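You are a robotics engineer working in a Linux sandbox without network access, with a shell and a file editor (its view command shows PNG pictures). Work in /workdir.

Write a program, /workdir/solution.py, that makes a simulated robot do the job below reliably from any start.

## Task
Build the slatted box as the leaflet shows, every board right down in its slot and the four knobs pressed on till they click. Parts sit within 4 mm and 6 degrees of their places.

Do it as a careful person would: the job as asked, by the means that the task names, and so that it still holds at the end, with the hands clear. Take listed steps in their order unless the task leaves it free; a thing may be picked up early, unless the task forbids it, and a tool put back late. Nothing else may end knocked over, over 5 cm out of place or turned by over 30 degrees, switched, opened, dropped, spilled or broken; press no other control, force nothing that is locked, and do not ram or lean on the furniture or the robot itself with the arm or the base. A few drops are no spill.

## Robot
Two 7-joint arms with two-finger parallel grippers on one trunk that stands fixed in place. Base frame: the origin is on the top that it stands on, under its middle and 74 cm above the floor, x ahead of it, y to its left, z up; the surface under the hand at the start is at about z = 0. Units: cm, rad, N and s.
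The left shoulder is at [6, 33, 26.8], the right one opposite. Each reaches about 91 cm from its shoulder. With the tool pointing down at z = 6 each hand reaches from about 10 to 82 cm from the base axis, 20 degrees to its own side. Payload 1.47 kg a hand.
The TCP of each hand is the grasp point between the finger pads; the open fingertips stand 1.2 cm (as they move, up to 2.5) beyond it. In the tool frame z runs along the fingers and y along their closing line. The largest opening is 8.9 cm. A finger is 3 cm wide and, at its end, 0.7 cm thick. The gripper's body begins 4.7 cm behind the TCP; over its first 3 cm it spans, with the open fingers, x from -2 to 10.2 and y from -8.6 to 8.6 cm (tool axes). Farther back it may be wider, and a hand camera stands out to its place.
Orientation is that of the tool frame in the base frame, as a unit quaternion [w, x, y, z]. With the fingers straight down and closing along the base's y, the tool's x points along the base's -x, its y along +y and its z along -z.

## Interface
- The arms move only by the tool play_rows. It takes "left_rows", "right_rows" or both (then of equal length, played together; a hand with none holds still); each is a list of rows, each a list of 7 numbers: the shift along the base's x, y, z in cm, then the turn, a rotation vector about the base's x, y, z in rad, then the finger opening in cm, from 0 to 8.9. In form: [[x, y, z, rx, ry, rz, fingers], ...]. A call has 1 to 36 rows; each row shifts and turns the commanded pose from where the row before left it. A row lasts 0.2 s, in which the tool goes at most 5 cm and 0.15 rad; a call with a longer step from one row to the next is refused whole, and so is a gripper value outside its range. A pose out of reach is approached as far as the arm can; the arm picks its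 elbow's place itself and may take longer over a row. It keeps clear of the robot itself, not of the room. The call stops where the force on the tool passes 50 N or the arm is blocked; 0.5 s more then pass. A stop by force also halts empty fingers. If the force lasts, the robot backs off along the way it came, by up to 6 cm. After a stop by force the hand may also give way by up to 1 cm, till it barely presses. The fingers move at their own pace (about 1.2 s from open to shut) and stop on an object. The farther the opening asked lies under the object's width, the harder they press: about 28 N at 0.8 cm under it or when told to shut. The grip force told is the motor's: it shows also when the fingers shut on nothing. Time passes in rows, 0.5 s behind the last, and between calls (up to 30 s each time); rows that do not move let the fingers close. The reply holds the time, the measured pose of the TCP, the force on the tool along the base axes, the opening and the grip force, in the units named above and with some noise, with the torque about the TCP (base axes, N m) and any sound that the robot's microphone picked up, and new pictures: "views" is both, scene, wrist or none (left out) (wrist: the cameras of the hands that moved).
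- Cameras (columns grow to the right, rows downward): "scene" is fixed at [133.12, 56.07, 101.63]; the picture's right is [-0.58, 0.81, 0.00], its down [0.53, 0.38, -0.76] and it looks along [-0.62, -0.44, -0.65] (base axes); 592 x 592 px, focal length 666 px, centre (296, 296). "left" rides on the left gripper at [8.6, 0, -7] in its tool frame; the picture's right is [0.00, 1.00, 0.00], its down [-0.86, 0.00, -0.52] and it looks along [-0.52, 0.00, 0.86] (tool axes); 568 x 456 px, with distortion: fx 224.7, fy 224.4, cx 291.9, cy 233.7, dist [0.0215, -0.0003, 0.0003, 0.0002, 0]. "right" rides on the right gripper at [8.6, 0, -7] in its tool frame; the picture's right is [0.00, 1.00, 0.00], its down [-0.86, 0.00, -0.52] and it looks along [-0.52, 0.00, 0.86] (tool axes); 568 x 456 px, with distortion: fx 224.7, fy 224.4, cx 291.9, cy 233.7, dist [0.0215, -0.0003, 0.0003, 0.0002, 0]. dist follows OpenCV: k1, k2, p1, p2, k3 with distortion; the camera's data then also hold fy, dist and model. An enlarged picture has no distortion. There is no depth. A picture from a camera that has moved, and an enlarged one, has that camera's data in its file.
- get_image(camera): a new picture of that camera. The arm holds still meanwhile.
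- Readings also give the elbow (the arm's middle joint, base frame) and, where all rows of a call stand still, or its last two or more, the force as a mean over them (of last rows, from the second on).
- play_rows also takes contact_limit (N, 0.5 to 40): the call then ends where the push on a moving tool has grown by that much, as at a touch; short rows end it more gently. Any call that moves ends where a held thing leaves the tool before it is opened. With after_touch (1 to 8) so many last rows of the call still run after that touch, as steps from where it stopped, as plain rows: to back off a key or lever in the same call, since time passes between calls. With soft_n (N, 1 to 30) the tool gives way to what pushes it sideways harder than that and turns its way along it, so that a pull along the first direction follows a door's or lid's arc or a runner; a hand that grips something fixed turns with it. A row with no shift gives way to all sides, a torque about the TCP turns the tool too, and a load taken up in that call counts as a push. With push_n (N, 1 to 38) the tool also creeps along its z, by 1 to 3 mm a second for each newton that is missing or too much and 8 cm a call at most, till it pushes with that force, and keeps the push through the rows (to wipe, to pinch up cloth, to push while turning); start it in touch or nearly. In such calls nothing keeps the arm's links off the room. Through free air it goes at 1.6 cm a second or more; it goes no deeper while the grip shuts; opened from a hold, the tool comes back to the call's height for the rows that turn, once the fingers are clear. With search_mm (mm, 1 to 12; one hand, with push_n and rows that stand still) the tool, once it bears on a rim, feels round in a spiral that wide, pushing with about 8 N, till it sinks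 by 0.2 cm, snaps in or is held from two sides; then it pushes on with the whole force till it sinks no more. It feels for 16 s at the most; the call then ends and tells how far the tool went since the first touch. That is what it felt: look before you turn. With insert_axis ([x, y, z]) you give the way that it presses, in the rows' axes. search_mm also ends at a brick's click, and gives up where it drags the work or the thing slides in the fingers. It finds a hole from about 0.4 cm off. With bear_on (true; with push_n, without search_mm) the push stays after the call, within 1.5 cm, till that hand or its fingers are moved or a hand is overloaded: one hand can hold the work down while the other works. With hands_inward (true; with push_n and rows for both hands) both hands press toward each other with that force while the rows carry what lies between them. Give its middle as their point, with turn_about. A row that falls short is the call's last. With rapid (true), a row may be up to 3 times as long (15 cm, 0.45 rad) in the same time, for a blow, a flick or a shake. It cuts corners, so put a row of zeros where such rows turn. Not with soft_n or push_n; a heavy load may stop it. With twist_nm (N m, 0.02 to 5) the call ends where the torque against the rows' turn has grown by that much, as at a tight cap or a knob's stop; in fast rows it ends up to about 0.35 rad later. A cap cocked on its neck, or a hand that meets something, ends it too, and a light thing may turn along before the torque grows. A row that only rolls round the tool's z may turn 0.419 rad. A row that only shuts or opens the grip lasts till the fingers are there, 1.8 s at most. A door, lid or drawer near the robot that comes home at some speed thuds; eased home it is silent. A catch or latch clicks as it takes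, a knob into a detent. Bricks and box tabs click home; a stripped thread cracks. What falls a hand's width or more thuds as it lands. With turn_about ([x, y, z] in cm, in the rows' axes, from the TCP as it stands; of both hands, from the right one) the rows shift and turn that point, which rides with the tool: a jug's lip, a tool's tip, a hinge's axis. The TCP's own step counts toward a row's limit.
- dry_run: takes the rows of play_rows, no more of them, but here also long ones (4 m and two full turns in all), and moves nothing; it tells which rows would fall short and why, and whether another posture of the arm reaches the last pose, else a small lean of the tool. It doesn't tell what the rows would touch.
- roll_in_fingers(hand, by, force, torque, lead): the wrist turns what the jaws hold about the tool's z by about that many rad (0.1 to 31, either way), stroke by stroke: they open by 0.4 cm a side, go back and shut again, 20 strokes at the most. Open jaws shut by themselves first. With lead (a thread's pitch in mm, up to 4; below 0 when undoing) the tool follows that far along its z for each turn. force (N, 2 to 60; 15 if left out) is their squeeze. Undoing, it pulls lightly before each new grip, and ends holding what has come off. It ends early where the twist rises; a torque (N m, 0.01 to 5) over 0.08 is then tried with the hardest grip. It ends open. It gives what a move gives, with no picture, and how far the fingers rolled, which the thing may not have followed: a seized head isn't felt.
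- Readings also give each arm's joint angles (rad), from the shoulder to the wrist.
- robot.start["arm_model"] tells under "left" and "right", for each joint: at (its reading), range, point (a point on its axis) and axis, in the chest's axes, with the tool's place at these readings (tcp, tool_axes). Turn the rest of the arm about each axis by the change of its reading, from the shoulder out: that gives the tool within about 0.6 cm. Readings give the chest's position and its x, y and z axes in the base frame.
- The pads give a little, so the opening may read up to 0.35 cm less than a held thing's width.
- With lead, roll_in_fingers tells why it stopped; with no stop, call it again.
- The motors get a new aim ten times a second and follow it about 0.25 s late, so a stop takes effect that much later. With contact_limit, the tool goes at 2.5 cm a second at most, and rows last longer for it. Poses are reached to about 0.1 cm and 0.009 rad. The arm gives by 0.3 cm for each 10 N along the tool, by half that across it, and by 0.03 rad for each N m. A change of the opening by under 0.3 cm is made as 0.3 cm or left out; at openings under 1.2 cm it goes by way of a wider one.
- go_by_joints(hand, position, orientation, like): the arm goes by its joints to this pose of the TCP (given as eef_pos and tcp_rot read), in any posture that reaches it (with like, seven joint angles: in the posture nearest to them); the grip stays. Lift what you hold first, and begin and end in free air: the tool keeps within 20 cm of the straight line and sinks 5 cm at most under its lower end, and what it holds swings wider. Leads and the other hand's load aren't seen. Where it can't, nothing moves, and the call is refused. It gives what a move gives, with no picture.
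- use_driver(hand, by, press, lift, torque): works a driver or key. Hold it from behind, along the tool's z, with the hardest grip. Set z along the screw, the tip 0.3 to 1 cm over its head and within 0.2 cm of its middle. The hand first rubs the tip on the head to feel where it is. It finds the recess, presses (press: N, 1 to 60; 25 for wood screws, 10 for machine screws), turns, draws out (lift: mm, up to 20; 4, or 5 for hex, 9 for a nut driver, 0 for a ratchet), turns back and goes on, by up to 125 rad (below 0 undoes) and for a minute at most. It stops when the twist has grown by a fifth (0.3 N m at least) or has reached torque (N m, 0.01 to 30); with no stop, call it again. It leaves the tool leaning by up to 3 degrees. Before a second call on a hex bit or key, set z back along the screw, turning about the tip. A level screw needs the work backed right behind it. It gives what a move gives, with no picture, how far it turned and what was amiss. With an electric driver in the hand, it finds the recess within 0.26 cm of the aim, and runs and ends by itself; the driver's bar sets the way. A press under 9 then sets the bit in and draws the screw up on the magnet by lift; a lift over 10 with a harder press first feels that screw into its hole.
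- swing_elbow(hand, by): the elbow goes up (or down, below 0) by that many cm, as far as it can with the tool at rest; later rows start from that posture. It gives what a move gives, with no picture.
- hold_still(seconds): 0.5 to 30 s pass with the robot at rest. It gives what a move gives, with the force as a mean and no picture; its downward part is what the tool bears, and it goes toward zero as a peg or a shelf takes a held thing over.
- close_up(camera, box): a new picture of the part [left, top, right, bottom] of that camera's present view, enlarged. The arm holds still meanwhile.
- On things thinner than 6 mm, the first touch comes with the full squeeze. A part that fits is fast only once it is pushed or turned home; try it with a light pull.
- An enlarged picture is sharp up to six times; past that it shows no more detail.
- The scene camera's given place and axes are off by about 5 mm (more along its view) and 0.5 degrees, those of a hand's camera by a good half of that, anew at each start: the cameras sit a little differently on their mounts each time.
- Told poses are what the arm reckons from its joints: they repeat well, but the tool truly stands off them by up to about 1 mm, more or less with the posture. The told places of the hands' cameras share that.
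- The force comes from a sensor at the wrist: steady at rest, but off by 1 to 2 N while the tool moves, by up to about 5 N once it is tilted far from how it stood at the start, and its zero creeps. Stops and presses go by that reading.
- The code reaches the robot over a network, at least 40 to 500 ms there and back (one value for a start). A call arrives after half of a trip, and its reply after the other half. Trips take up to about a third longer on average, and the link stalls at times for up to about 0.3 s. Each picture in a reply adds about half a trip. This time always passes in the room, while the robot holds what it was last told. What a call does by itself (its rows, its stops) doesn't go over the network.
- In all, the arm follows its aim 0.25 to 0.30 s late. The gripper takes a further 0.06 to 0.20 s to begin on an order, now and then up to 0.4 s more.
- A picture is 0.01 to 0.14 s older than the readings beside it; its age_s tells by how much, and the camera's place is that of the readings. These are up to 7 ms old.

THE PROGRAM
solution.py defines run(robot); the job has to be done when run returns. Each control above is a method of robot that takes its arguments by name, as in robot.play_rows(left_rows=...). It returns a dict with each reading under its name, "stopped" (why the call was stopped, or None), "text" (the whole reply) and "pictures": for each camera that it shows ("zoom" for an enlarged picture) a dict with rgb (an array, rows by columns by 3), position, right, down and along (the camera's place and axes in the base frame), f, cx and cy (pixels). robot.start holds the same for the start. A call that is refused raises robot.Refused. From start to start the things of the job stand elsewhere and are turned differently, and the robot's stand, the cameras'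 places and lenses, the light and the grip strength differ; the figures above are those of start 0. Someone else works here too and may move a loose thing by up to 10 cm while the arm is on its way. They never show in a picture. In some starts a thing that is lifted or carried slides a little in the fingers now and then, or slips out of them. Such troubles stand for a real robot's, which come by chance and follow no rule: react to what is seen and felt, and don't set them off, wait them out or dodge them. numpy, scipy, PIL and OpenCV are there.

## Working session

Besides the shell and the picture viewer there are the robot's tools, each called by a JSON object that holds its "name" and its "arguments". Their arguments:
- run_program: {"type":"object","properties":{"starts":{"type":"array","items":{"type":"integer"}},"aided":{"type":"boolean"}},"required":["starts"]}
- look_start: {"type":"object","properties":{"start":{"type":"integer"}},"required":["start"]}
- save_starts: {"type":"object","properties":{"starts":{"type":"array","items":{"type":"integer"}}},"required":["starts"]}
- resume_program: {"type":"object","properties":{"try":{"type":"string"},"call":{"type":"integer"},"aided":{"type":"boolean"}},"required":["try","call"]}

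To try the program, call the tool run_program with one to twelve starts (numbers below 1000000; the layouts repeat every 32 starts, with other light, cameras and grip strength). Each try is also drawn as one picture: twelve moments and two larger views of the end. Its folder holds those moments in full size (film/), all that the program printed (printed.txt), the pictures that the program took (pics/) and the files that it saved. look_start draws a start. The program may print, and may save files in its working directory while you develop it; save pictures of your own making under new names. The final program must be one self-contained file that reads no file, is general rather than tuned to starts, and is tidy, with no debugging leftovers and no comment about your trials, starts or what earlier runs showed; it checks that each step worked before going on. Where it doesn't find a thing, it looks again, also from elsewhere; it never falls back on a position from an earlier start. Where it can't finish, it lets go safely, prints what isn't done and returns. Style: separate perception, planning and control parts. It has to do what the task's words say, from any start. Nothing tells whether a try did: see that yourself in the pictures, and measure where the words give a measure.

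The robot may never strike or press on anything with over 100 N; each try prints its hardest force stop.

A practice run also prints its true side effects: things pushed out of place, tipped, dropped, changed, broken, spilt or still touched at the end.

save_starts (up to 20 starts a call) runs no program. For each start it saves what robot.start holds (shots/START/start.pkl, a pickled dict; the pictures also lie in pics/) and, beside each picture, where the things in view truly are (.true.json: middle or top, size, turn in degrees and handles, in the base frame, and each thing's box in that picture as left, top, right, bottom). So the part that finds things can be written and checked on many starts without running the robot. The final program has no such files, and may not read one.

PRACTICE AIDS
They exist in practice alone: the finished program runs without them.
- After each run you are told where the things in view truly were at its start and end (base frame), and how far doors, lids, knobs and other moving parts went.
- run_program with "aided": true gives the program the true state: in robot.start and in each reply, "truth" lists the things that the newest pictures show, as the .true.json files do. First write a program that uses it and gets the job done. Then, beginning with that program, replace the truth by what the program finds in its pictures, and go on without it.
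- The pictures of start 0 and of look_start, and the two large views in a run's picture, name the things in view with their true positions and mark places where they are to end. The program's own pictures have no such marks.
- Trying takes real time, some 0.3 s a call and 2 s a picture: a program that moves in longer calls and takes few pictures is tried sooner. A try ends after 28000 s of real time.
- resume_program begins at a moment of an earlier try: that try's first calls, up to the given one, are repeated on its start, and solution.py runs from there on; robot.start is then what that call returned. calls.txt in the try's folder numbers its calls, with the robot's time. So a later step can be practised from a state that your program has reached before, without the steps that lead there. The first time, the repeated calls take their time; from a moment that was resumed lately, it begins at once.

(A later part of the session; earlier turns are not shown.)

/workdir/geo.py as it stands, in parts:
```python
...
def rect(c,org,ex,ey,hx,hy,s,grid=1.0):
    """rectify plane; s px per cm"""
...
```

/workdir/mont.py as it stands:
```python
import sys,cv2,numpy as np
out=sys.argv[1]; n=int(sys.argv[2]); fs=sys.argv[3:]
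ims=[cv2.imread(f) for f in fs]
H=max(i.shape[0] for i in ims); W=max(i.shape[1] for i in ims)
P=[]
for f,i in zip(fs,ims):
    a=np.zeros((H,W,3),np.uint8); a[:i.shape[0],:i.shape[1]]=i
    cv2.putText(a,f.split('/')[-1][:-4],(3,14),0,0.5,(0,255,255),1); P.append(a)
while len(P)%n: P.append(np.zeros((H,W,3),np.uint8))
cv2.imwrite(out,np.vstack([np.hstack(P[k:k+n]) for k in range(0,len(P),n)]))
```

```bash
cd /workdir; D=runs/006_start1; head -32 $D/printed.txt | cut -c1-230; grep grip $D/printed.txt | cut -c1-150; ls $D; python3 mont.py pics/m1.png 3 $D/x_0[0-8]*.png;  python3 mont.py pics/m2.png 3 $D/x_09*.png $D/x_1*.png
```

```text
 go [ 40. -45.  30.] 90.0 -0.0 -> right 3.4 [39.99, -45.14, 30.0] [89.68  0.16] F [-0.1, 0.0, -0.1] T [-0.01, -0.01, 0.01] op 8.88 0.0 q [0.436, -0.515, -0.625, 2.215, -0.295, 1.367, -1.628] None []
 go [62.5 35.3 24. ] 29.0 0.0 -> left 9.6 [62.47, 35.27, 24.03] [28.82 -0.08] F [-0.1, -0.1, -0.2] T [0.01, 0.01, 0.01] op 4.19 0.1 q [0.232, 0.33, -0.323, 1.599, 0.108, 1.232, 0.393] None []
 go [62.5 35.3 14. ] 28.8 -0.1 -> left 11.0 [62.6, 35.35, 14.07] [28.96  0.19] F [0.1, 0.1, 0.8] T [-0.01, 0.0, 0.01] op 4.19 0.1 q [0.255, 0.426, -0.34, 1.765, 0.168, 0.977, 0.353] None []
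 go [62.5 35.3 11. ] 29.0 0.0 -> left 12.2 [62.41, 35.22, 10.88] [28.85  0.03] F [0.1, 0.2, 0.2] T [-0.03, 0.02, 0.0] op 4.19 0.0 q [0.248, 0.466, -0.328, 1.799, 0.183, 0.906, 0.344] None []
 go [62.5 35.3 11. ] 29.0 0.0 -> left 13.0 [62.49, 35.32, 10.99] [28.96  0.03] F [-0.1, 0.1, -0.2] T [-0.01, -0.02, 0.01] op 4.19 0.0 q [0.246, 0.466, -0.328, 1.798, 0.183, 0.909, 0.344] None []
grip left 14.4 [62.54, 35.27, 11.02] [28.96  0.03] F [0.1, 0.1, -0.1] T [-0.03, 0.01, 0.0] op 2.59 27.8 q [0.246, 0.468, -0.328, 1.794, 0.183, 0.911, 0.344] None []
 go [62.54 35.27 24.  ] 29.0 0.0 -> left 16.1 [62.46, 35.35, 23.98] [28.96 -0.08] F [-0.4, 0.4, -0.9] T [-0.06, -0.06, 0.01] op 2.59 28.0 q [0.251, 0.335, -0.347, 1.597, 0.117, 1.232, 0.387] None []
 go [55.  5. 24.] -30.6 -0.1 -> left 19.1 [55.06, 4.99, 24.1] [-30.27   0.06] F [0.0, 0.3, -0.3] T [-0.04, -0.01, 0.0] op 2.59 27.9 q [0.532, 0.314, -0.017, 1.602, 0.009, 1.225, -0.016] None []
 go [55.11  4.99 24.1 ] -30.3 0.1 -> left 20.3 [55.13, 4.94, 24.0] [-30.27  -0.08] F [0.0, 0.3, -0.3] T [-0.06, 0.01, 0.0] op 2.59 28.2 q [0.532, 0.318, -0.017, 1.599, 0.01, 1.227, -0.016] None []
 go [55.18  4.94 24.  ] -30.3 -0.1 -> left 21.2 [55.13, 4.94, 24.02] [-30.27   0.06] F [-0.1, 0.2, -0.3] T [-0.03, 0.0, 0.0] op 2.59 28.2 q [0.532, 0.318, -0.017, 1.599, 0.01, 1.227, -0.016] None []
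 go [55.18  4.94 24.02] -30.3 0.1 -> left 22.0 [55.21, 4.92, 24.01] [-3.013e+01  2.000e-02] F [0.0, 0.2, -0.4] T [-0.04, -0.01, 0.0] op 2.59 28.2 q [0.536, 0.321, -0.017, 1.593, 0.002, 1.227, -0.01] None []
dy .05 left 22.9 [55.21, 5.06, 23.98] [-30.13  -0.06] F [-0.1, 0.2, -0.5] T [-0.04, -0.01, 0.0] op 2.59 27.7 q [0.534, 0.318, -0.019, 1.599, 0.002, 1.225, -0.012] None []
dy .05 left 23.7 [55.21, 5.05, 23.98] [-3.013e+01  2.000e-02] F [0.0, 0.2, -0.4] T [-0.04, 0.01, 0.0] op 2.59 28.0 q [0.534, 0.318, -0.019, 1.599, 0.002, 1.225, -0.012] None []
dy .05 left 24.5 [55.2, 5.05, 23.98] [-3.013e+01  2.000e-02] F [0.0, 0.3, -0.4] T [-0.05, 0.01, 0.0] op 2.59 27.8 q [0.534, 0.318, -0.019, 1.599, 0.002, 1.225, -0.012] None []
 go [55.  5. 24.] 59.4 0.0 -> left 27.5 [54.97, 5.12, 24.04] [59.23 -0.06] F [-0.1, 0.3, -0.5] T [-0.05, -0.01, 0.0] op 2.59 27.9 q [0.672, 0.311, -0.182, 1.613, 0.061, 1.22, 1.511] None []
 go [62.54 35.27 24.  ] 29.0 0.0 -> left 30.5 [62.54, 35.28, 23.98] [29.07 -0.14] F [0.4, 0.1, -0.4] T [-0.02, 0.05, 0.01] op 2.59 28.0 q [0.267, 0.339, -0.368, 1.595, 0.131, 1.234, 0.382] None []
 go [62.54 35.27 14.02] 29.0 0.0 -> left 31.9 [62.6, 35.23, 14.14] [29.07  0.06] F [0.0, 0.2, -0.2] T [-0.05, 0.02, 0.01] op 2.59 27.5 q [0.258, 0.426, -0.342, 1.761, 0.162, 0.983, 0.361] None []
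 go [62.54 35.27 14.02] 29.0 0.0 -> left 32.7 [62.46, 35.34, 13.91] [28.6   0.19] F [-0.2, 0.1, -0.5] T [-0.01, -0.03, 0.0] op 2.59 28.0 q [0.255, 0.421, -0.34, 1.775, 0.166, 0.969, 0.347] None []
 go [62.54 35.27 10.82] 29.0 0.0 -> left 34.8 [62.57, 35.22, 10.96] [ 2.907e+01 -2.000e-02] F [-1.2, 0.5, 2.5] T [-0.09, 0.05, -0.01] op 2.59 27.6 q [0.25, 0.471, -0.328, 1.791, 0.182, 0.913, 0.349] None []
grip left 36.0 [62.56, 35.2, 10.86] [ 2.907e+01 -2.000e-02] F [0.1, 0.0, 0.0] T [0.0, 0.01, 0.01] op 4.24 0.0 q [0.25, 0.473, -0.328, 1.792, 0.182, 0.909, 0.349] None []
 go [62.54 35.27 24.  ] 29.1 -0.0 -> left 37.6 [62.48, 35.3, 23.98] [29.07 -0.34] F [-0.1, 0.2, -0.2] T [-0.04, -0.01, 0.0] op 4.19 0.0 q [0.246, 0.333, -0.346, 1.599, 0.126, 1.232, 0.384] None []
 go [56.9 21.6 24. ] 3.0 0.0 -> left 39.4 [56.94, 21.59, 24.0] [3.09 0.12] F [-0.5, 1.0, -0.2] T [-0.17, -0.06, 0.0] op 2.64 0.1 q [0.407, 0.169, -0.199, 1.805, 0.031, 1.171, 0.253] None []
 go [56.9 21.6 13. ] 3.1 0.1 -> left 40.8 [56.93, 21.54, 12.98] [3.21 0.23] F [0.2, 0.2, 0.1] T [-0.02, 0.03, 0.0] op 2.59 0.1 q [0.391, 0.286, -0.18, 1.981, 0.066, 0.876, 0.23] None []
 go [56.9 21.6 10. ] 3.0 0.0 -> left 41.6 [56.91, 21.63, 10.14] [2.75 0.12] F [0.0, 0.7, 0.3] T [-0.12, 0.0, 0.0] op 2.64 0.1 q [0.428, 0.335, -0.22, 2.004, 0.096, 0.812, 0.201] None []
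 go [56.9 21.6 10. ] 3.0 0.0 -> left 42.4 [56.9, 21.62, 9.91] [ 3.21 -0.35] F [-0.1, 0.3, 0.2] T [-0.04, 0.0, 0.0] op 2.59 0.0 q [0.422, 0.342, -0.216, 2.002, 0.108, 0.812, 0.199] None []
grip left 43.9 [56.91, 21.62, 9.91] [ 3.21 -0.35] F [0.1, 0.4, 0.1] T [-0.04, 0.0, 0.01] op 0.67 27.7 q [0.422, 0.342, -0.216, 2.002, 0.108, 0.812, 0.199] None []
 go [56.91 21.62 24.  ] 3.2 -0.4 -> left 45.5 [56.82, 21.61, 23.97] [ 3.21 -0.22] F [0.1, 0.1, -0.6] T [-0.03, 0.02, 0.0] op 0.67 28.2 q [0.429, 0.169, -0.225, 1.805, 0.038, 1.176, 0.248] None []
 go [55.  5. 24.] -30.6 -0.2 -> left 47.3 [55.1, 4.97, 24.0] [-30.27  -0.14] F [0.1, 0.0, -0.5] T [-0.01, 0.01, 0.01] op 0.67 27.3 q [0.555, 0.319, -0.044, 1.595, 0.012, 1.23, -0.017] None []
 go [56.91 21.62 24.  ] 3.0 0.0 -> left 49.5 [56.87, 21.62, 24.05] [ 2.75 -0.01] F [-0.1, 0.1, -0.4] T [-0.01, -0.02, 0.0] op 0.67 28.3 q [0.4, 0.166, -0.195, 1.805, 0.04, 1.173, 0.241] None []
 go [56.91 21.62 12.91] 3.0 0.0 -> left 50.9 [56.97, 21.67, 12.89] [ 2.75 -0.23] F [0.0, 0.2, -0.2] T [-0.04, 0.0, 0.01] op 0.67 28.2 q [0.384, 0.291, -0.178, 1.972, 0.068, 0.885, 0.22] None []
 go [56.91 21.62 12.91] 3.0 0.0 -> left 51.7 [56.9, 21.56, 12.88] [3.32 0.13] F [0.0, 0.3, -0.4] T [-0.05, 0.01, 0.01] op 0.67 27.7 q [0.393, 0.29, -0.18, 1.977, 0.058, 0.88, 0.241] None []
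 go [56.91 21.62  9.71] 3.0 0.0 -> left 53.8 [56.91, 21.63, 10.48] [ 2.86 -0.01] F [-0.2, 0.3, 0.0] T [-0.03, 0.02, 0.01] op 0.67 28.0 q [0.428, 0.33, -0.223, 2.002, 0.103, 0.819, 0.195] stopped in row 7 (left hand): the force on 
grip left 14.4 [62.54, 35.27, 11.02] [28.96  0.03] F [0.1, 0.1, -0.1] T [-0.03, 0.01, 0.0] op 2.59 27.8 q [0.246, 0.468, -0.328, 1.794, 0.183, 0.911, 
grip left 36.0 [62.56, 35.2, 10.86] [ 2.907e+01 -2.000e-02] F [0.1, 0.0, 0.0] T [0.0, 0.01, 0.01] op 4.24 0.0 q [0.25, 0.473, -0.328, 1.792, 0.182, 0.
grip left 43.9 [56.91, 21.62, 9.91] [ 3.21 -0.35] F [0.1, 0.4, 0.1] T [-0.04, 0.0, 0.01] op 0.67 27.7 q [0.422, 0.342, -0.216, 2.002, 0.108, 0.812, 0.
grip left 55.0 [56.92, 21.63, 10.48] [ 2.86 -0.01] F [-0.1, 0.3, 0.1] T [-0.03, -0.01, 0.01] op 2.59 0.1 q [0.428, 0.33, -0.223, 2.002, 0.105, 0.819, 
grip left 62.4 [57.1, 17.31, 9.94] [ 3.44 -0.57] F [-0.1, 0.5, -0.1] T [-0.09, -0.02, 0.0] op 0.67 27.2 q [0.45, 0.379, -0.166, 1.939, 0.086, 0.838, 0
grip left 73.4 [57.12, 17.3, 10.38] [2.98 0.11] F [0.1, 0.2, 0.2] T [-0.03, 0.02, 0.01] op 2.59 0.0 q [0.475, 0.367, -0.19, 1.946, 0.091, 0.836, 0.288
grip right 85.9 [60.1, -27.62, 5.2] [8.002e+01 7.000e-02] F [-0.1, 0.1, 0.0] T [-0.02, -0.03, 0.0] op 0.67 27.8 q [0.51, 0.529, -0.445, 1.923, 0.325, 
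grip right 101.7 [60.08, -27.66, 5.46] [80.18 -0.26] F [-0.1, 0.0, 0.0] T [-0.01, -0.03, 0.0] op 2.59 0.1 q [0.517, 0.527, -0.452, 1.92, 0.316, 0.77, 
grip right 111.8 [43.89, -40.03, 2.58] [-0.11  0.11] F [0.0, 0.3, 0.4] T [-0.03, 0.0, 0.0] op 2.88 28.3 q [0.438, 0.178, -0.588, 2.557, 0.232, 0.445, 
grip right 136.7 [43.89, -40.02, 2.57] [-0.    0.11] F [0.1, 0.1, 0.0] T [-0.02, 0.02, 0.0] op 5.04 0.1 q [0.618, 0.206, -0.756, 2.555, 0.309, 0.452, 
S.pkl
calls.txt
film
film.png
pics
printed.txt
solution.py
x_00_post_hand.png
x_01_post.png
x_02_post.png
x_03_gripper.png
x_04_divider_hand.png
x_05_divider.png
x_06_divider.png
x_07_end_hand.png
x_08_end.png
x_09_end.png
x_10_slat_hand.png
x_11_slat.png
x_12_slat.png
x_13_knob_hand.png
x_14_knob.png
x_15_knob.png
x_16_knob.png
x_17_knob.png
```

View /workdir/pics/m1.png

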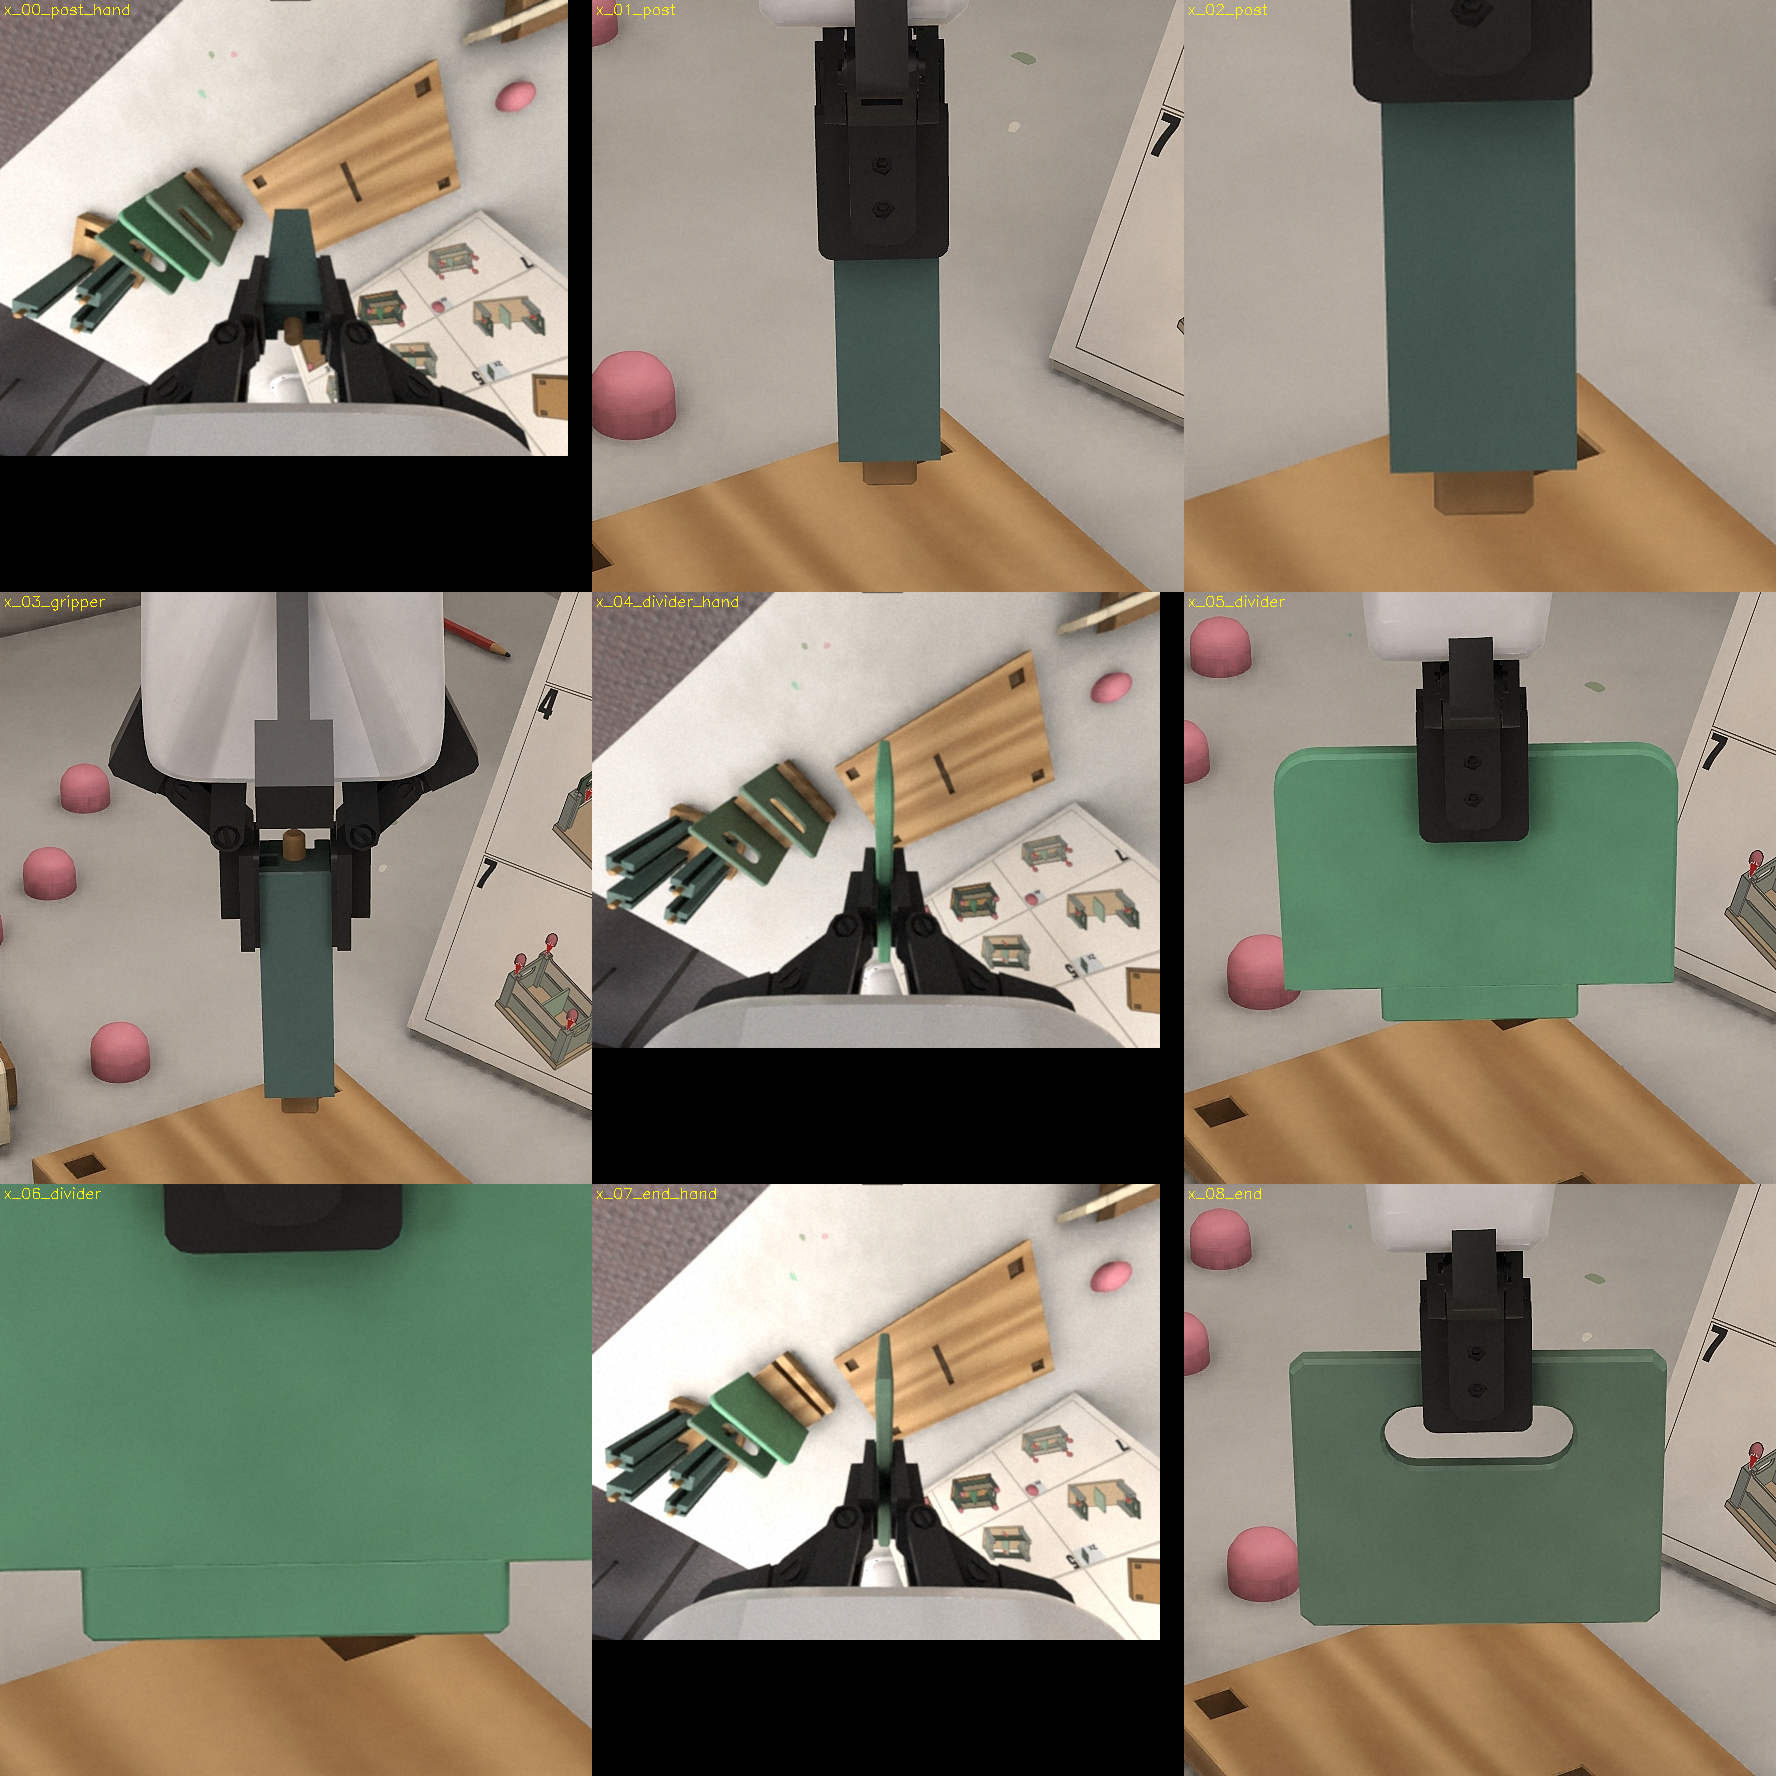

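View /workdir/pics/m2.png

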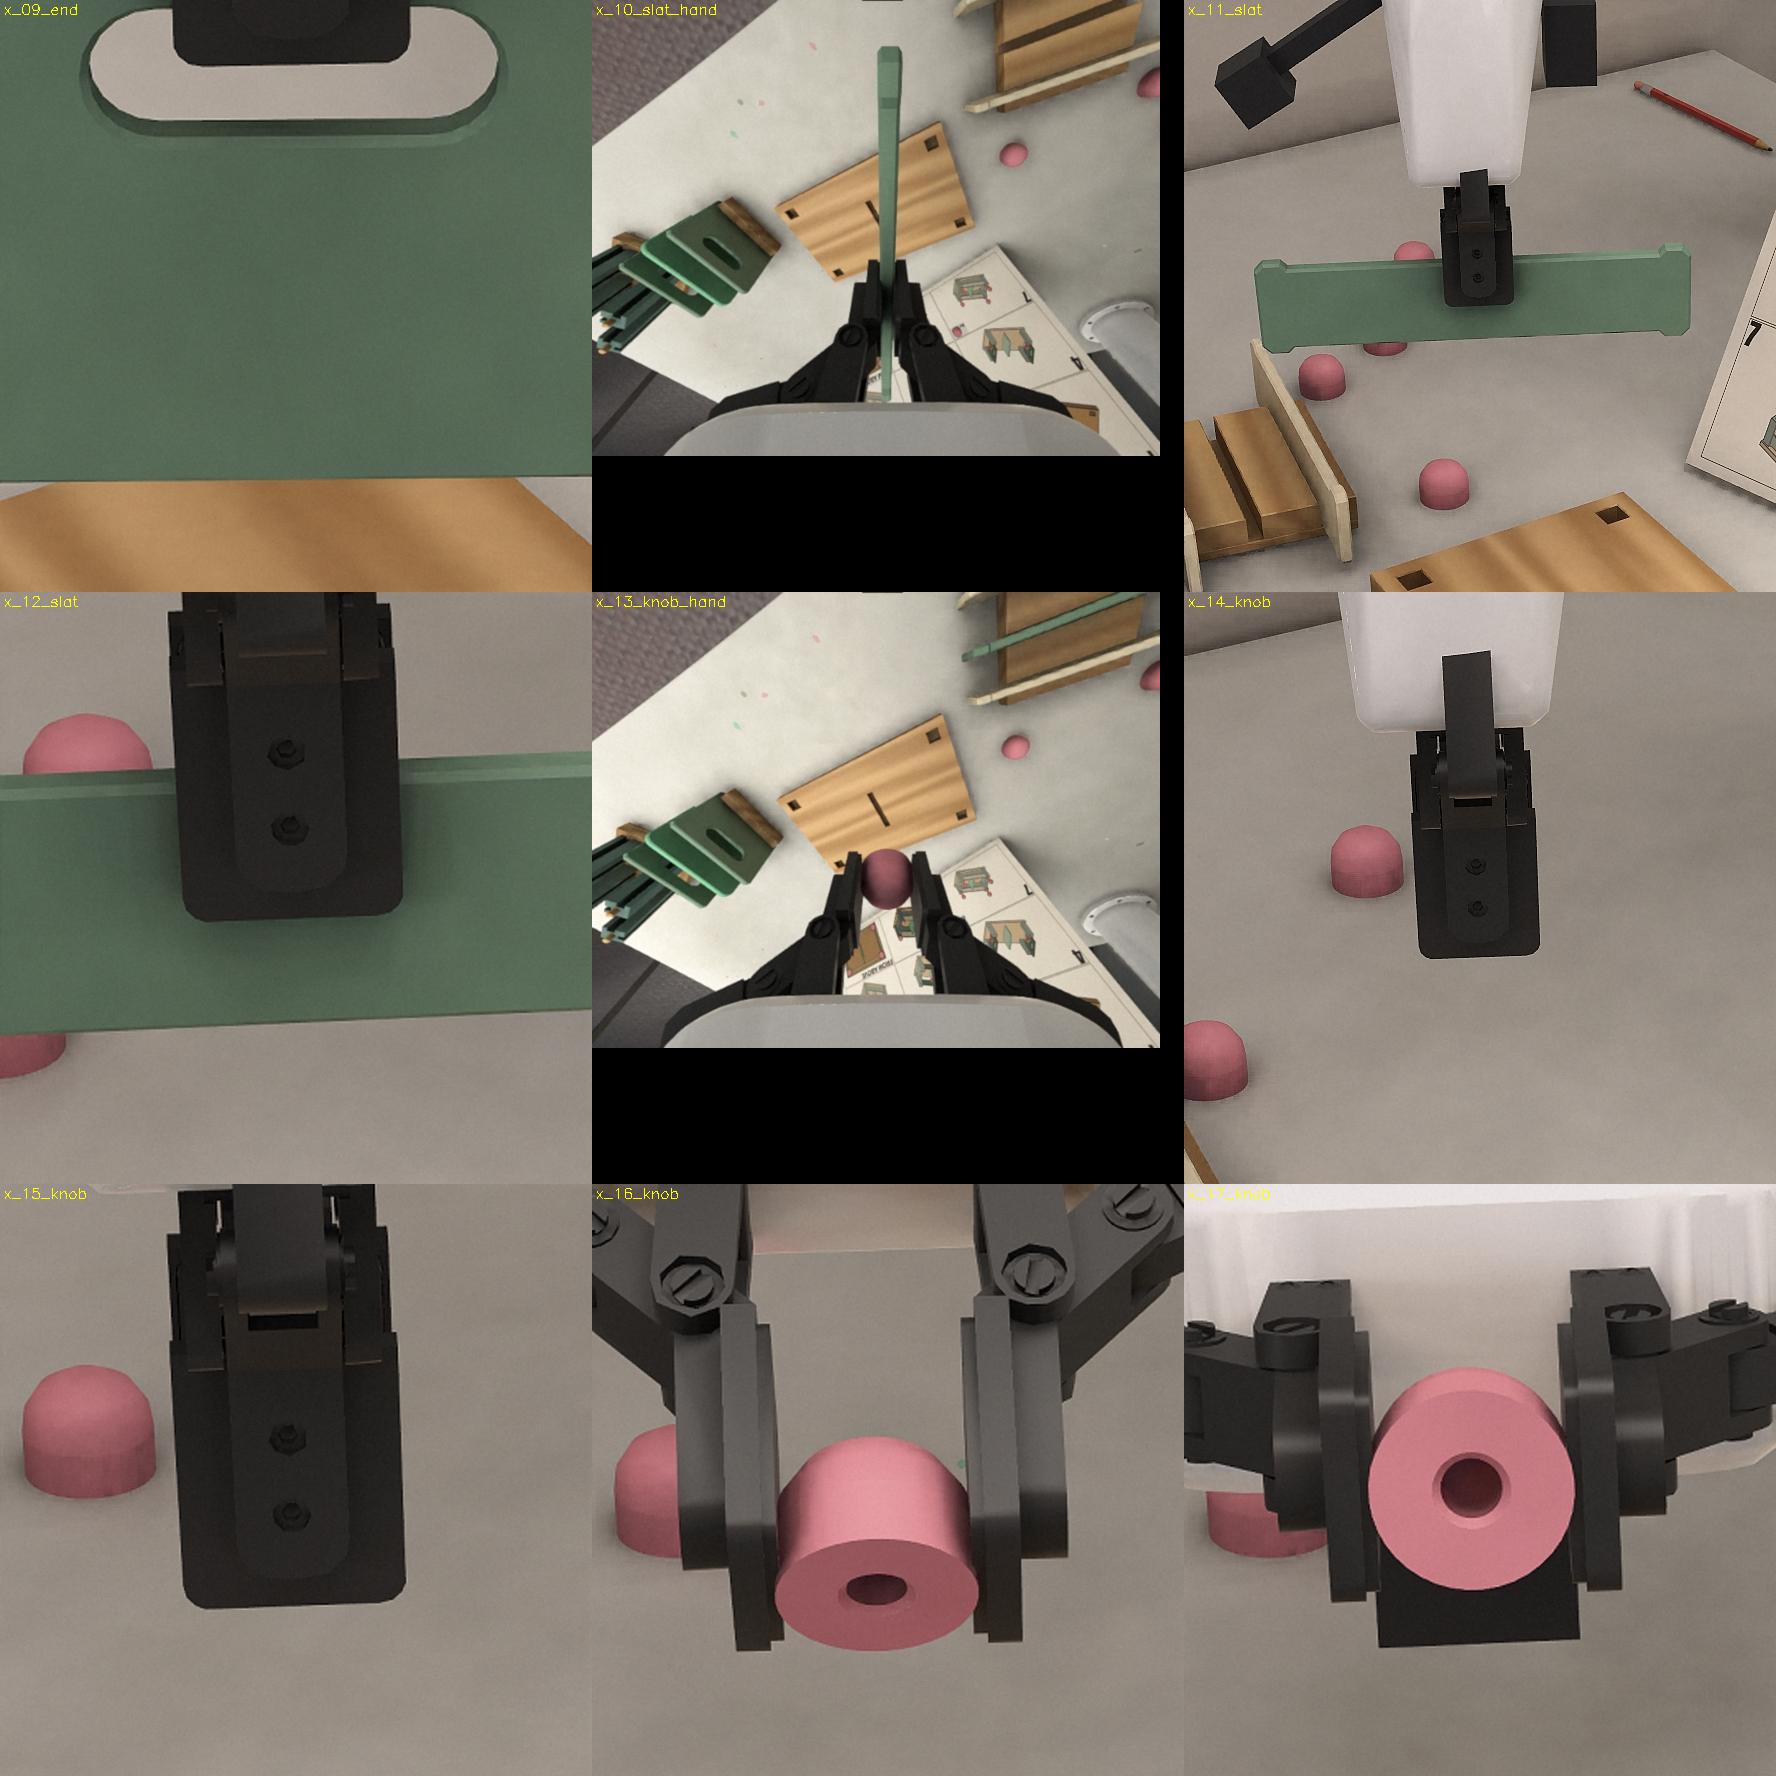

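```bash
cd /workdir; cat > t1.py <<'E'
from geo import *
from scipy.spatial.transform import Rotation as Rot
S=pickle.load(open('runs/006_start1/S.pkl','rb'))
def side(i,h,yoff,cz,hx,hy,s,ax=0,g=0.5):
    n,c,r=S[i]; q=r[h+'_tcp_rot']; M=Rot.from_quat([q[1],q[2],q[3],q[0]]).as_matrix(); p=np.array(r[h+'_eef_pos'])
    nrm=M[:,1-ax]; sg=np.sign((c['position']-p)@nrm)
    ex=M[:,ax]*np.sign(M[:,ax]@c['right'])
    return rect(c,p+sg*yoff*nrm+cz*M[:,2],ex,M[:,2],hx,hy,s,g)
a=side(1,'left',1.3,4,3,7.5,60); b=side(2,'left',.7,9,2,2,110,g=.25); c=side(3,'left',1.3,2.5,8,7.5,60,ax=1,g=1)
bb=np.zeros((a.shape[0],b.shape[1],3),np.uint8); bb[:b.shape[0]]=b
cv2.imwrite('pics/m1.png',np.hstack([a,bb,c]))
cv2.imwrite('pics/m2.png',np.vstack([np.hstack([side(5,'left',.35,4,7,6,60),side(8,'left',.35,4,7,6,60)[:,1:]]),side(11,'right',.35,2,14,4,60)]))
E
python3 t1.py
```

```text
(no output)
```

View /workdir/pics/m1.png

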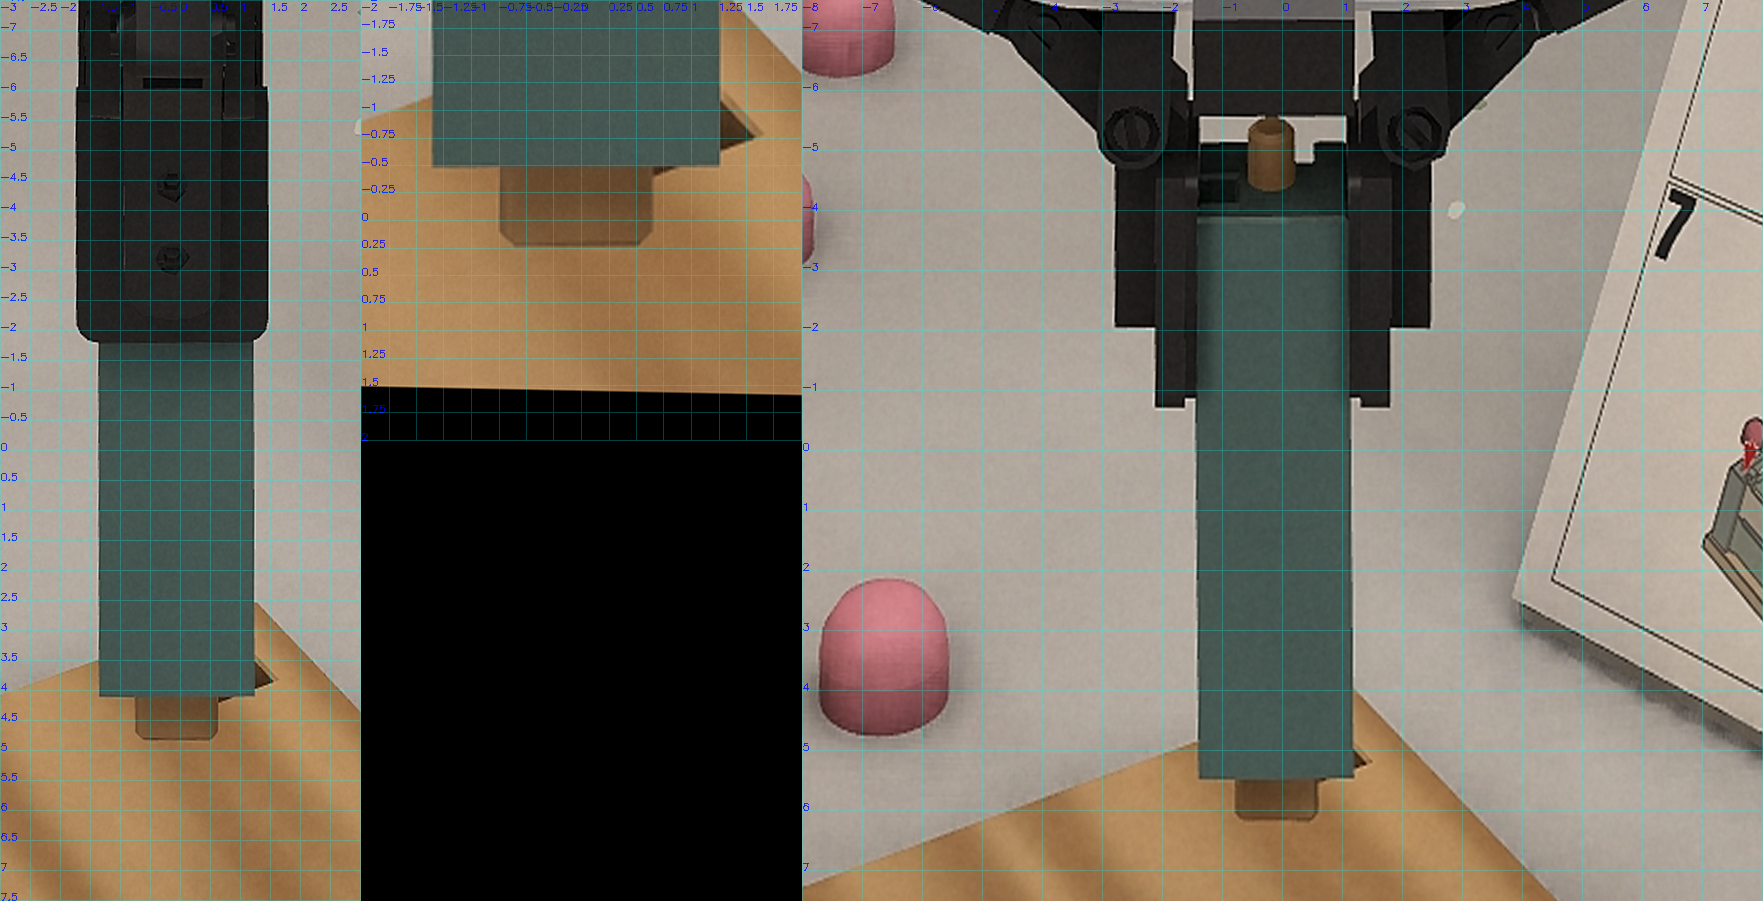

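View /workdir/pics/m2.png

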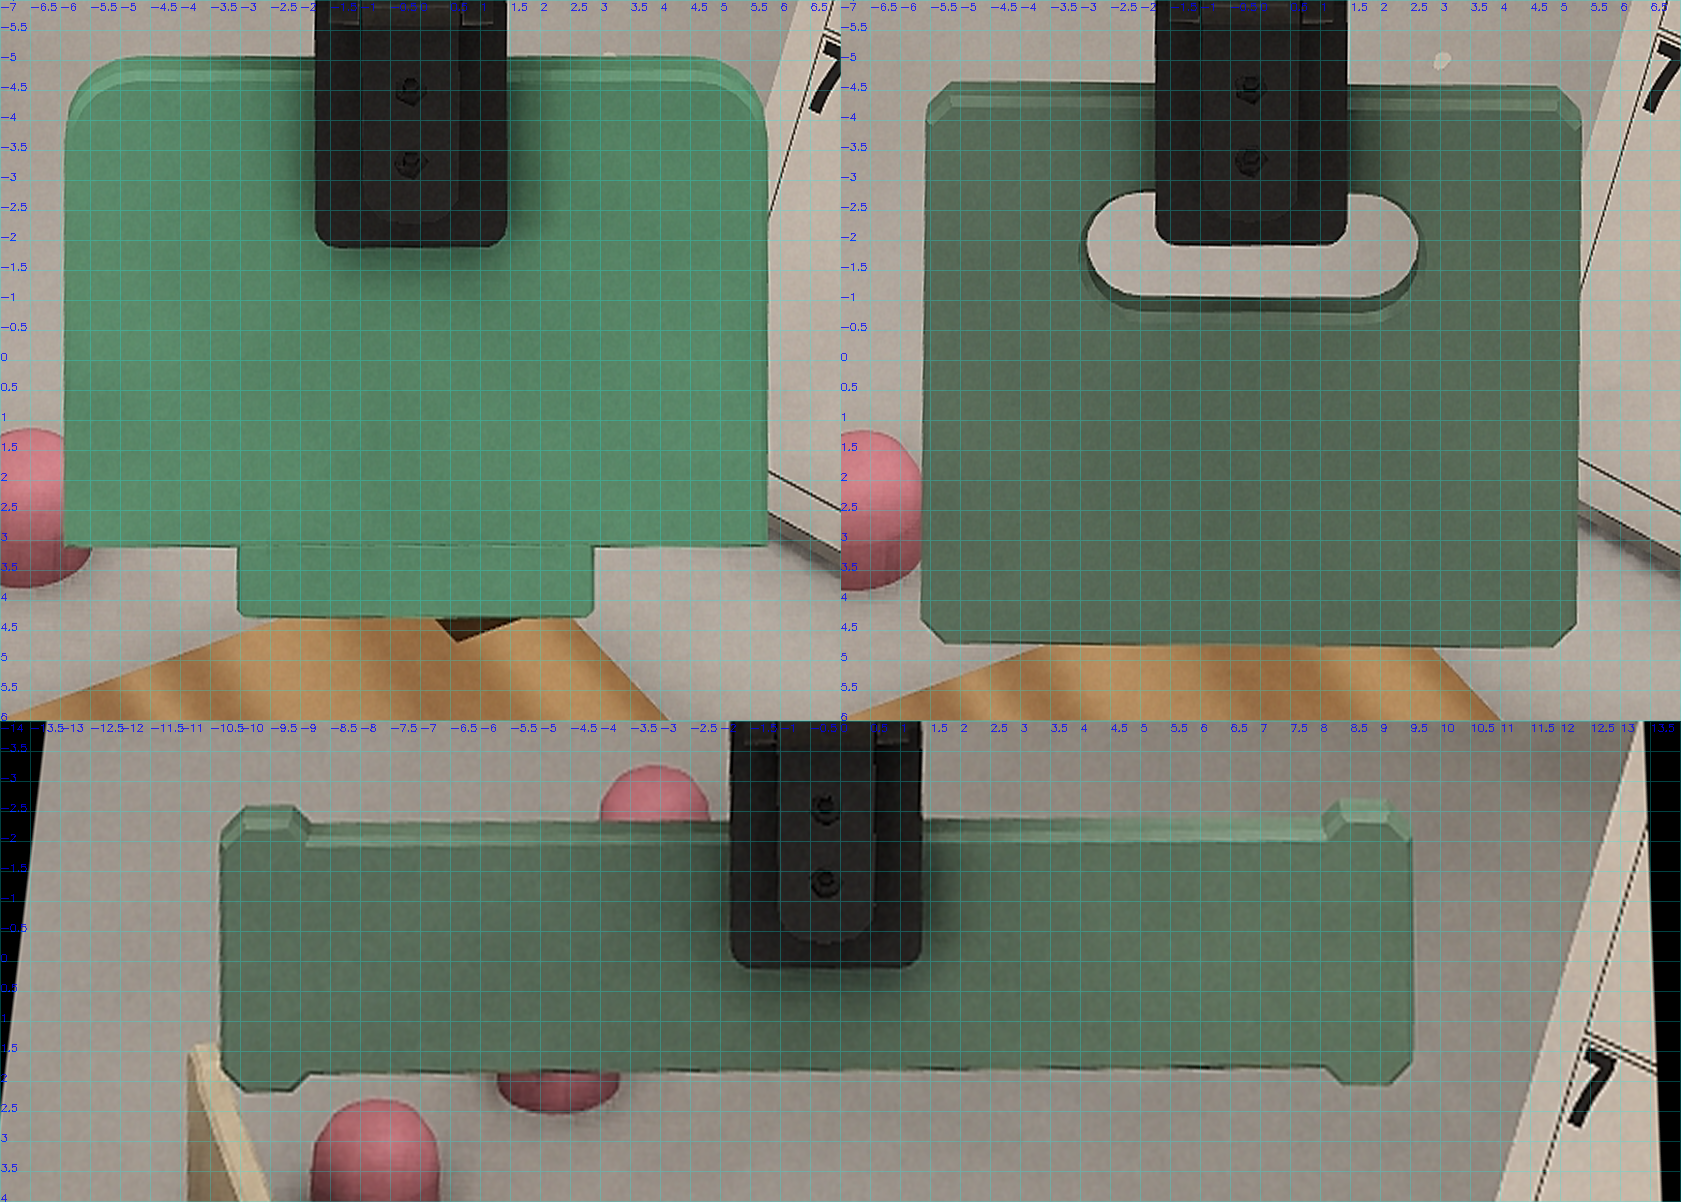

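```bash
cd /workdir; cat > reach.py <<'E'
import json,numpy as np
SH={'L':np.array([6,33,26.8]),'R':np.array([6,-33,26.8])}
def d(h,p,psi,t):
    psi,t=np.radians([psi,t]); z=np.array([np.sin(t)*np.cos(psi),np.sin(t)*np.sin(psi),-np.cos(t)])
    v=SH[h]-(np.array(p)-24.7*z); a=v@z; r=np.linalg.norm(v-a*z); return np.hypot(a,r-7.6)
def need(h,p,psis,lim=62.5):
    for t in range(0,61,5):
        if min(d(h,p,a,t) for a in psis)<=lim: return t
    return 99
def things(s):
    th={}
    for c in ['scene','left','right']:
        for t in json.load(open(f'shots/{s}/pics/000_{c}.true.json'))['things']: th[(t['name'],tuple(t['centre']))]=t
    by={}
    for t in th.values(): by.setdefault(t['name'],[]).append(t)
    return by
if __name__=='__main__':
  for s in range(32):
    by=things(s); f=by['mortised floor board'][0]; a=f['yaw']; c=np.array(f['centre'][:2]); e=np.array([np.cos(np.radians(a)),np.sin(np.radians(a))]); n=np.array([-e[1],e[0]])
    M=sorted([c+i*10.65*e+j*6.15*n for i in(1,-1) for j in (1,-1)],key=lambda p:-p[1])
    o='%2d post '%s+' '.join('%2d/%2d'%tuple(need(h,[*m,19],[a+90*k for k in range(4)]) for h in 'LR') for m in M)
    o+=' | div %2d/%2d'%tuple(need(h,[*c,16],[a+90,a-90]) for h in 'LR')
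    o+=' | end '+' '.join('%2d/%2d'%tuple(need(h,[*(c+i*10.93*e),22],[a+90,a-90]) for h in 'LR') for i in (1,-1))
    b=by['divider board'][0]
    o+=' rackR %2d'%need('R',[*b['centre'][:2],21],[b['yaw'],b['yaw']+180])
    o+=' | slat '+' '.join('%2d/%2d'%tuple(min(need(h,[*(c+i*6.43*n+k*e),18],[a,a+180]) for k in(-3,3)) for h in 'LR') for i in (1,-1))
    o+=' pick %2d'%max(need('R',[*t['centre'][:2],18],[t['yaw'],t['yaw']+180]) for t in by['side slat'])
    o+=' | knob '+' '.join('%2d/%2d'%tuple(need(h,[*m,17],range(0,360,10)) for h in 'LR') for m in M)
    print(o)
E
python3 reach.py
```

```text
 0 post 25/ 5  0/ 0 55/ 0  5/ 0 | div 10/ 0 | end 60/ 5  0/ 0 rackR 35 | slat  0/ 0 20/ 0 pick  0 | knob 20/ 5  0/ 0 40/ 0  0/ 0
 1 post  0/ 0  0/ 0  0/ 0  0/ 0 | div  0/ 0 | end  0/ 0  0/ 0 rackR 25 | slat  0/ 0  0/ 0 pick  0 | knob  0/ 0  0/ 0  0/ 0  0/ 0
 2 post  0/ 0  0/ 0 10/10  5/ 0 | div  0/ 0 | end 99/ 0  0/ 0 rackR 20 | slat  0/ 0  0/ 0 pick  0 | knob  0/ 0  0/ 0 10/ 5  5/ 0
 3 post  5/ 5  0/ 0 20/ 0  0/ 0 | div  0/ 0 | end  0/ 0 20/ 5 rackR 10 | slat  0/ 0  0/ 0 pick  0 | knob  0/ 5  0/ 0 15/ 0  0/ 0
 4 post  0/ 0  0/ 5  0/ 0 15/ 0 | div  0/ 0 | end  0/ 0  5/ 0 rackR  5 | slat  0/ 0  0/ 0 pick  0 | knob  0/ 0  0/ 5  0/ 0 10/ 0
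 5 post  0/ 0  0/ 0  0/ 0 15/ 0 | div  0/ 0 | end  0/ 0  5/ 0 rackR  0 | slat  0/ 0  0/ 0 pick  0 | knob  0/ 0  0/ 0  0/ 0 10/ 0
 6 post  0/ 0  0/ 0 25/ 0  5/ 0 | div  0/ 0 | end  0/ 0 25/ 0 rackR  0 | slat  0/ 0  0/ 0 pick  0 | knob  0/ 0  0/ 0 20/ 0  5/ 0
 7 post  0/ 0 15/ 0  0/ 0 20/ 0 | div  0/ 0 | end 99/ 0  0/ 0 rackR 30 | slat  0/ 0  0/ 0 pick  0 | knob  0/ 0 15/ 0  0/ 0 20/ 0
 8 post  0/ 0  0/ 0 45/ 0 25/ 0 | div 10/ 0 | end  0/ 0 99/ 0 rackR  0 | slat  0/ 0 10/ 0 pick  0 | knob  0/ 0  0/ 0 35/ 0 20/ 0
 9 post  0/ 0  0/ 0  0/ 0 10/ 0 | div  0/ 0 | end  0/ 0 15/ 0 rackR  0 | slat  0/ 0  0/ 0 pick  0 | knob  0/ 0  0/ 0  0/ 0 10/ 0
10 post  0/ 0  0/ 0 10/ 5  5/ 0 | div  0/ 0 | end  0/ 0 50/ 0 rackR 40 | slat  0/ 0  0/ 0 pick  0 | knob  0/ 0  0/ 0 10/ 5  5/ 0
11 post  0/ 0 10/ 0 10/ 0 40/ 0 | div  5/ 0 | end  0/ 0 25/ 0 rackR  0 | slat  0/ 0 45/ 0 pick  0 | knob  0/ 0 10/ 0 10/ 0 30/ 0
12 post  0/15  0/ 0 15/ 5  0/ 0 | div  0/ 0 | end  0/ 0 10/30 rackR 15 | slat  0/ 0  0/ 0 pick  0 | knob  0/15  0/ 0 10/ 5  0/ 0
13 post  0/ 0  0/ 0 15/ 0  0/ 0 | div  0/ 0 | end  5/ 0  0/ 0 rackR 20 | slat  0/ 0  0/ 0 pick  0 | knob  0/ 0  0/ 0 10/ 0  0/ 0
14 post  0/35  0/ 0  5/20  0/ 0 | div  0/ 0 | end  0/ 0  0/99 rackR 99 | slat  0/ 0  0/ 0 pick  0 | knob  0/30  0/ 0  0/20  0/ 0
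15 post  0/ 0  0/ 0  5/ 0  0/ 0 | div  0/ 0 | end  0/ 0  0/ 0 rackR  0 | slat  0/ 0  0/ 0 pick  0 | knob  0/ 0  0/ 0  5/ 0  0/ 0
16 post  0/ 0  0/ 0  0/ 0  0/ 0 | div  0/ 0 | end  0/ 0  0/ 0 rackR 99 | slat  0/ 0  0/ 0 pick  0 | knob  0/ 0  0/ 0  0/ 0  0/ 0
17 post  0/ 5  0/ 0 25/ 0  5/ 0 | div  0/ 0 | end 25/ 0  0/ 0 rackR 10 | slat  0/ 0  0/ 0 pick  0 | knob  0/ 5  0/ 0 20/ 0  5/ 0
18 post 10/ 0  0/ 0 35/ 0  0/ 0 | div  0/ 0 | end 25/ 0  0/ 0 rackR 15 | slat  0/ 0 15/ 0 pick  0 | knob  5/ 0  0/ 0 25/ 0  0/ 0
19 post  0/ 0 25/ 5  0/ 0 35/ 0 | div  5/ 0 | end  0/ 0 99/ 0 rackR  0 | slat  5/ 0  0/ 0 pick  0 | knob  0/ 0 20/ 5  0/ 0 30/ 0
20 post  0/ 0 10/15  0/ 0 15/ 0 | div  0/ 0 | end  0/ 0 99/ 5 rackR 40 | slat  0/ 0  0/ 0 pick  0 | knob  0/ 0 10/10  0/ 0 15/ 0
21 post  0/10  0/ 0  0/ 0  0/ 0 | div  0/ 0 | end  0/ 5  0/ 0 rackR 99 | slat  0/ 0  0/ 0 pick  0 | knob  0/ 5  0/ 0  0/ 0  0/ 0
22 post  0/ 0  0/ 5  0/ 0  0/ 0 | div  0/ 0 | end  0/ 0  0/ 0 rackR 50 | slat  0/ 0  0/ 0 pick  0 | knob  0/ 0  0/ 5  0/ 0  0/ 0
23 post  0/ 0  0/ 0  0/ 0  0/ 0 | div  0/ 0 | end  0/ 0  0/ 0 rackR 20 | slat  0/ 0  0/ 0 pick  0 | knob  0/ 0  0/ 0  0/ 0  0/ 0
24 post 20/ 0  0/ 0 55/ 0 10/ 0 | div 10/ 0 | end  0/ 0 40/ 0 rackR  5 | slat 30/ 0  0/ 0 pick  0 | knob 15/ 0  0/ 0 40/ 0  5/ 0
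25 post  0/10  0/ 0  5/ 0  0/ 0 | div  0/ 0 | end  0/ 0  0/ 0 rackR 99 | slat  0/ 0  0/ 0 pick  0 | knob  0/10  0/ 0  5/ 0  0/ 0
26 post  0/ 0  0/ 0 25/ 0 30/ 0 | div  0/ 0 | end  0/ 0 99/ 0 rackR  0 | slat  0/ 0  0/ 0 pick  0 | knob  0/ 0  0/ 0 25/ 0 30/ 0
27 post  0/ 0  0/ 0 15/ 0  0/ 0 | div  0/ 0 | end  5/ 0  0/ 0 rackR 99 | slat  0/ 0  0/ 0 pick  0 | knob  0/ 0  0/ 0 10/ 0  0/ 0
28 post  0/ 0  0/10  0/ 0 10/ 0 | div  0/ 0 | end  0/ 0  0/ 5 rackR 10 | slat  0/ 0  0/ 0 pick  0 | knob  0/ 0  0/10  0/ 0 10/ 0
29 post  0/10  0/ 0  0/ 0  0/ 0 | div  0/ 0 | end  0/ 0  0/ 0 rackR 99 | slat  0/ 0  0/ 0 pick  0 | knob  0/ 5  0/ 0  0/ 0  0/ 0
30 post  0/ 0 10/ 0  0/ 0 25/ 0 | div  0/ 0 | end 35/ 0  0/ 0 rackR 99 | slat  0/ 0  0/ 0 pick  0 | knob  0/ 0  5/ 0  0/ 0 20/ 0
31 post  0/ 0  0/ 0 15/10 10/ 0 | div  0/ 0 | end  0/ 0 60/ 0 rackR 99 | slat  0/ 0  0/ 0 pick  0 | knob  0/ 0  0/ 0 15/ 5  5/ 0
```

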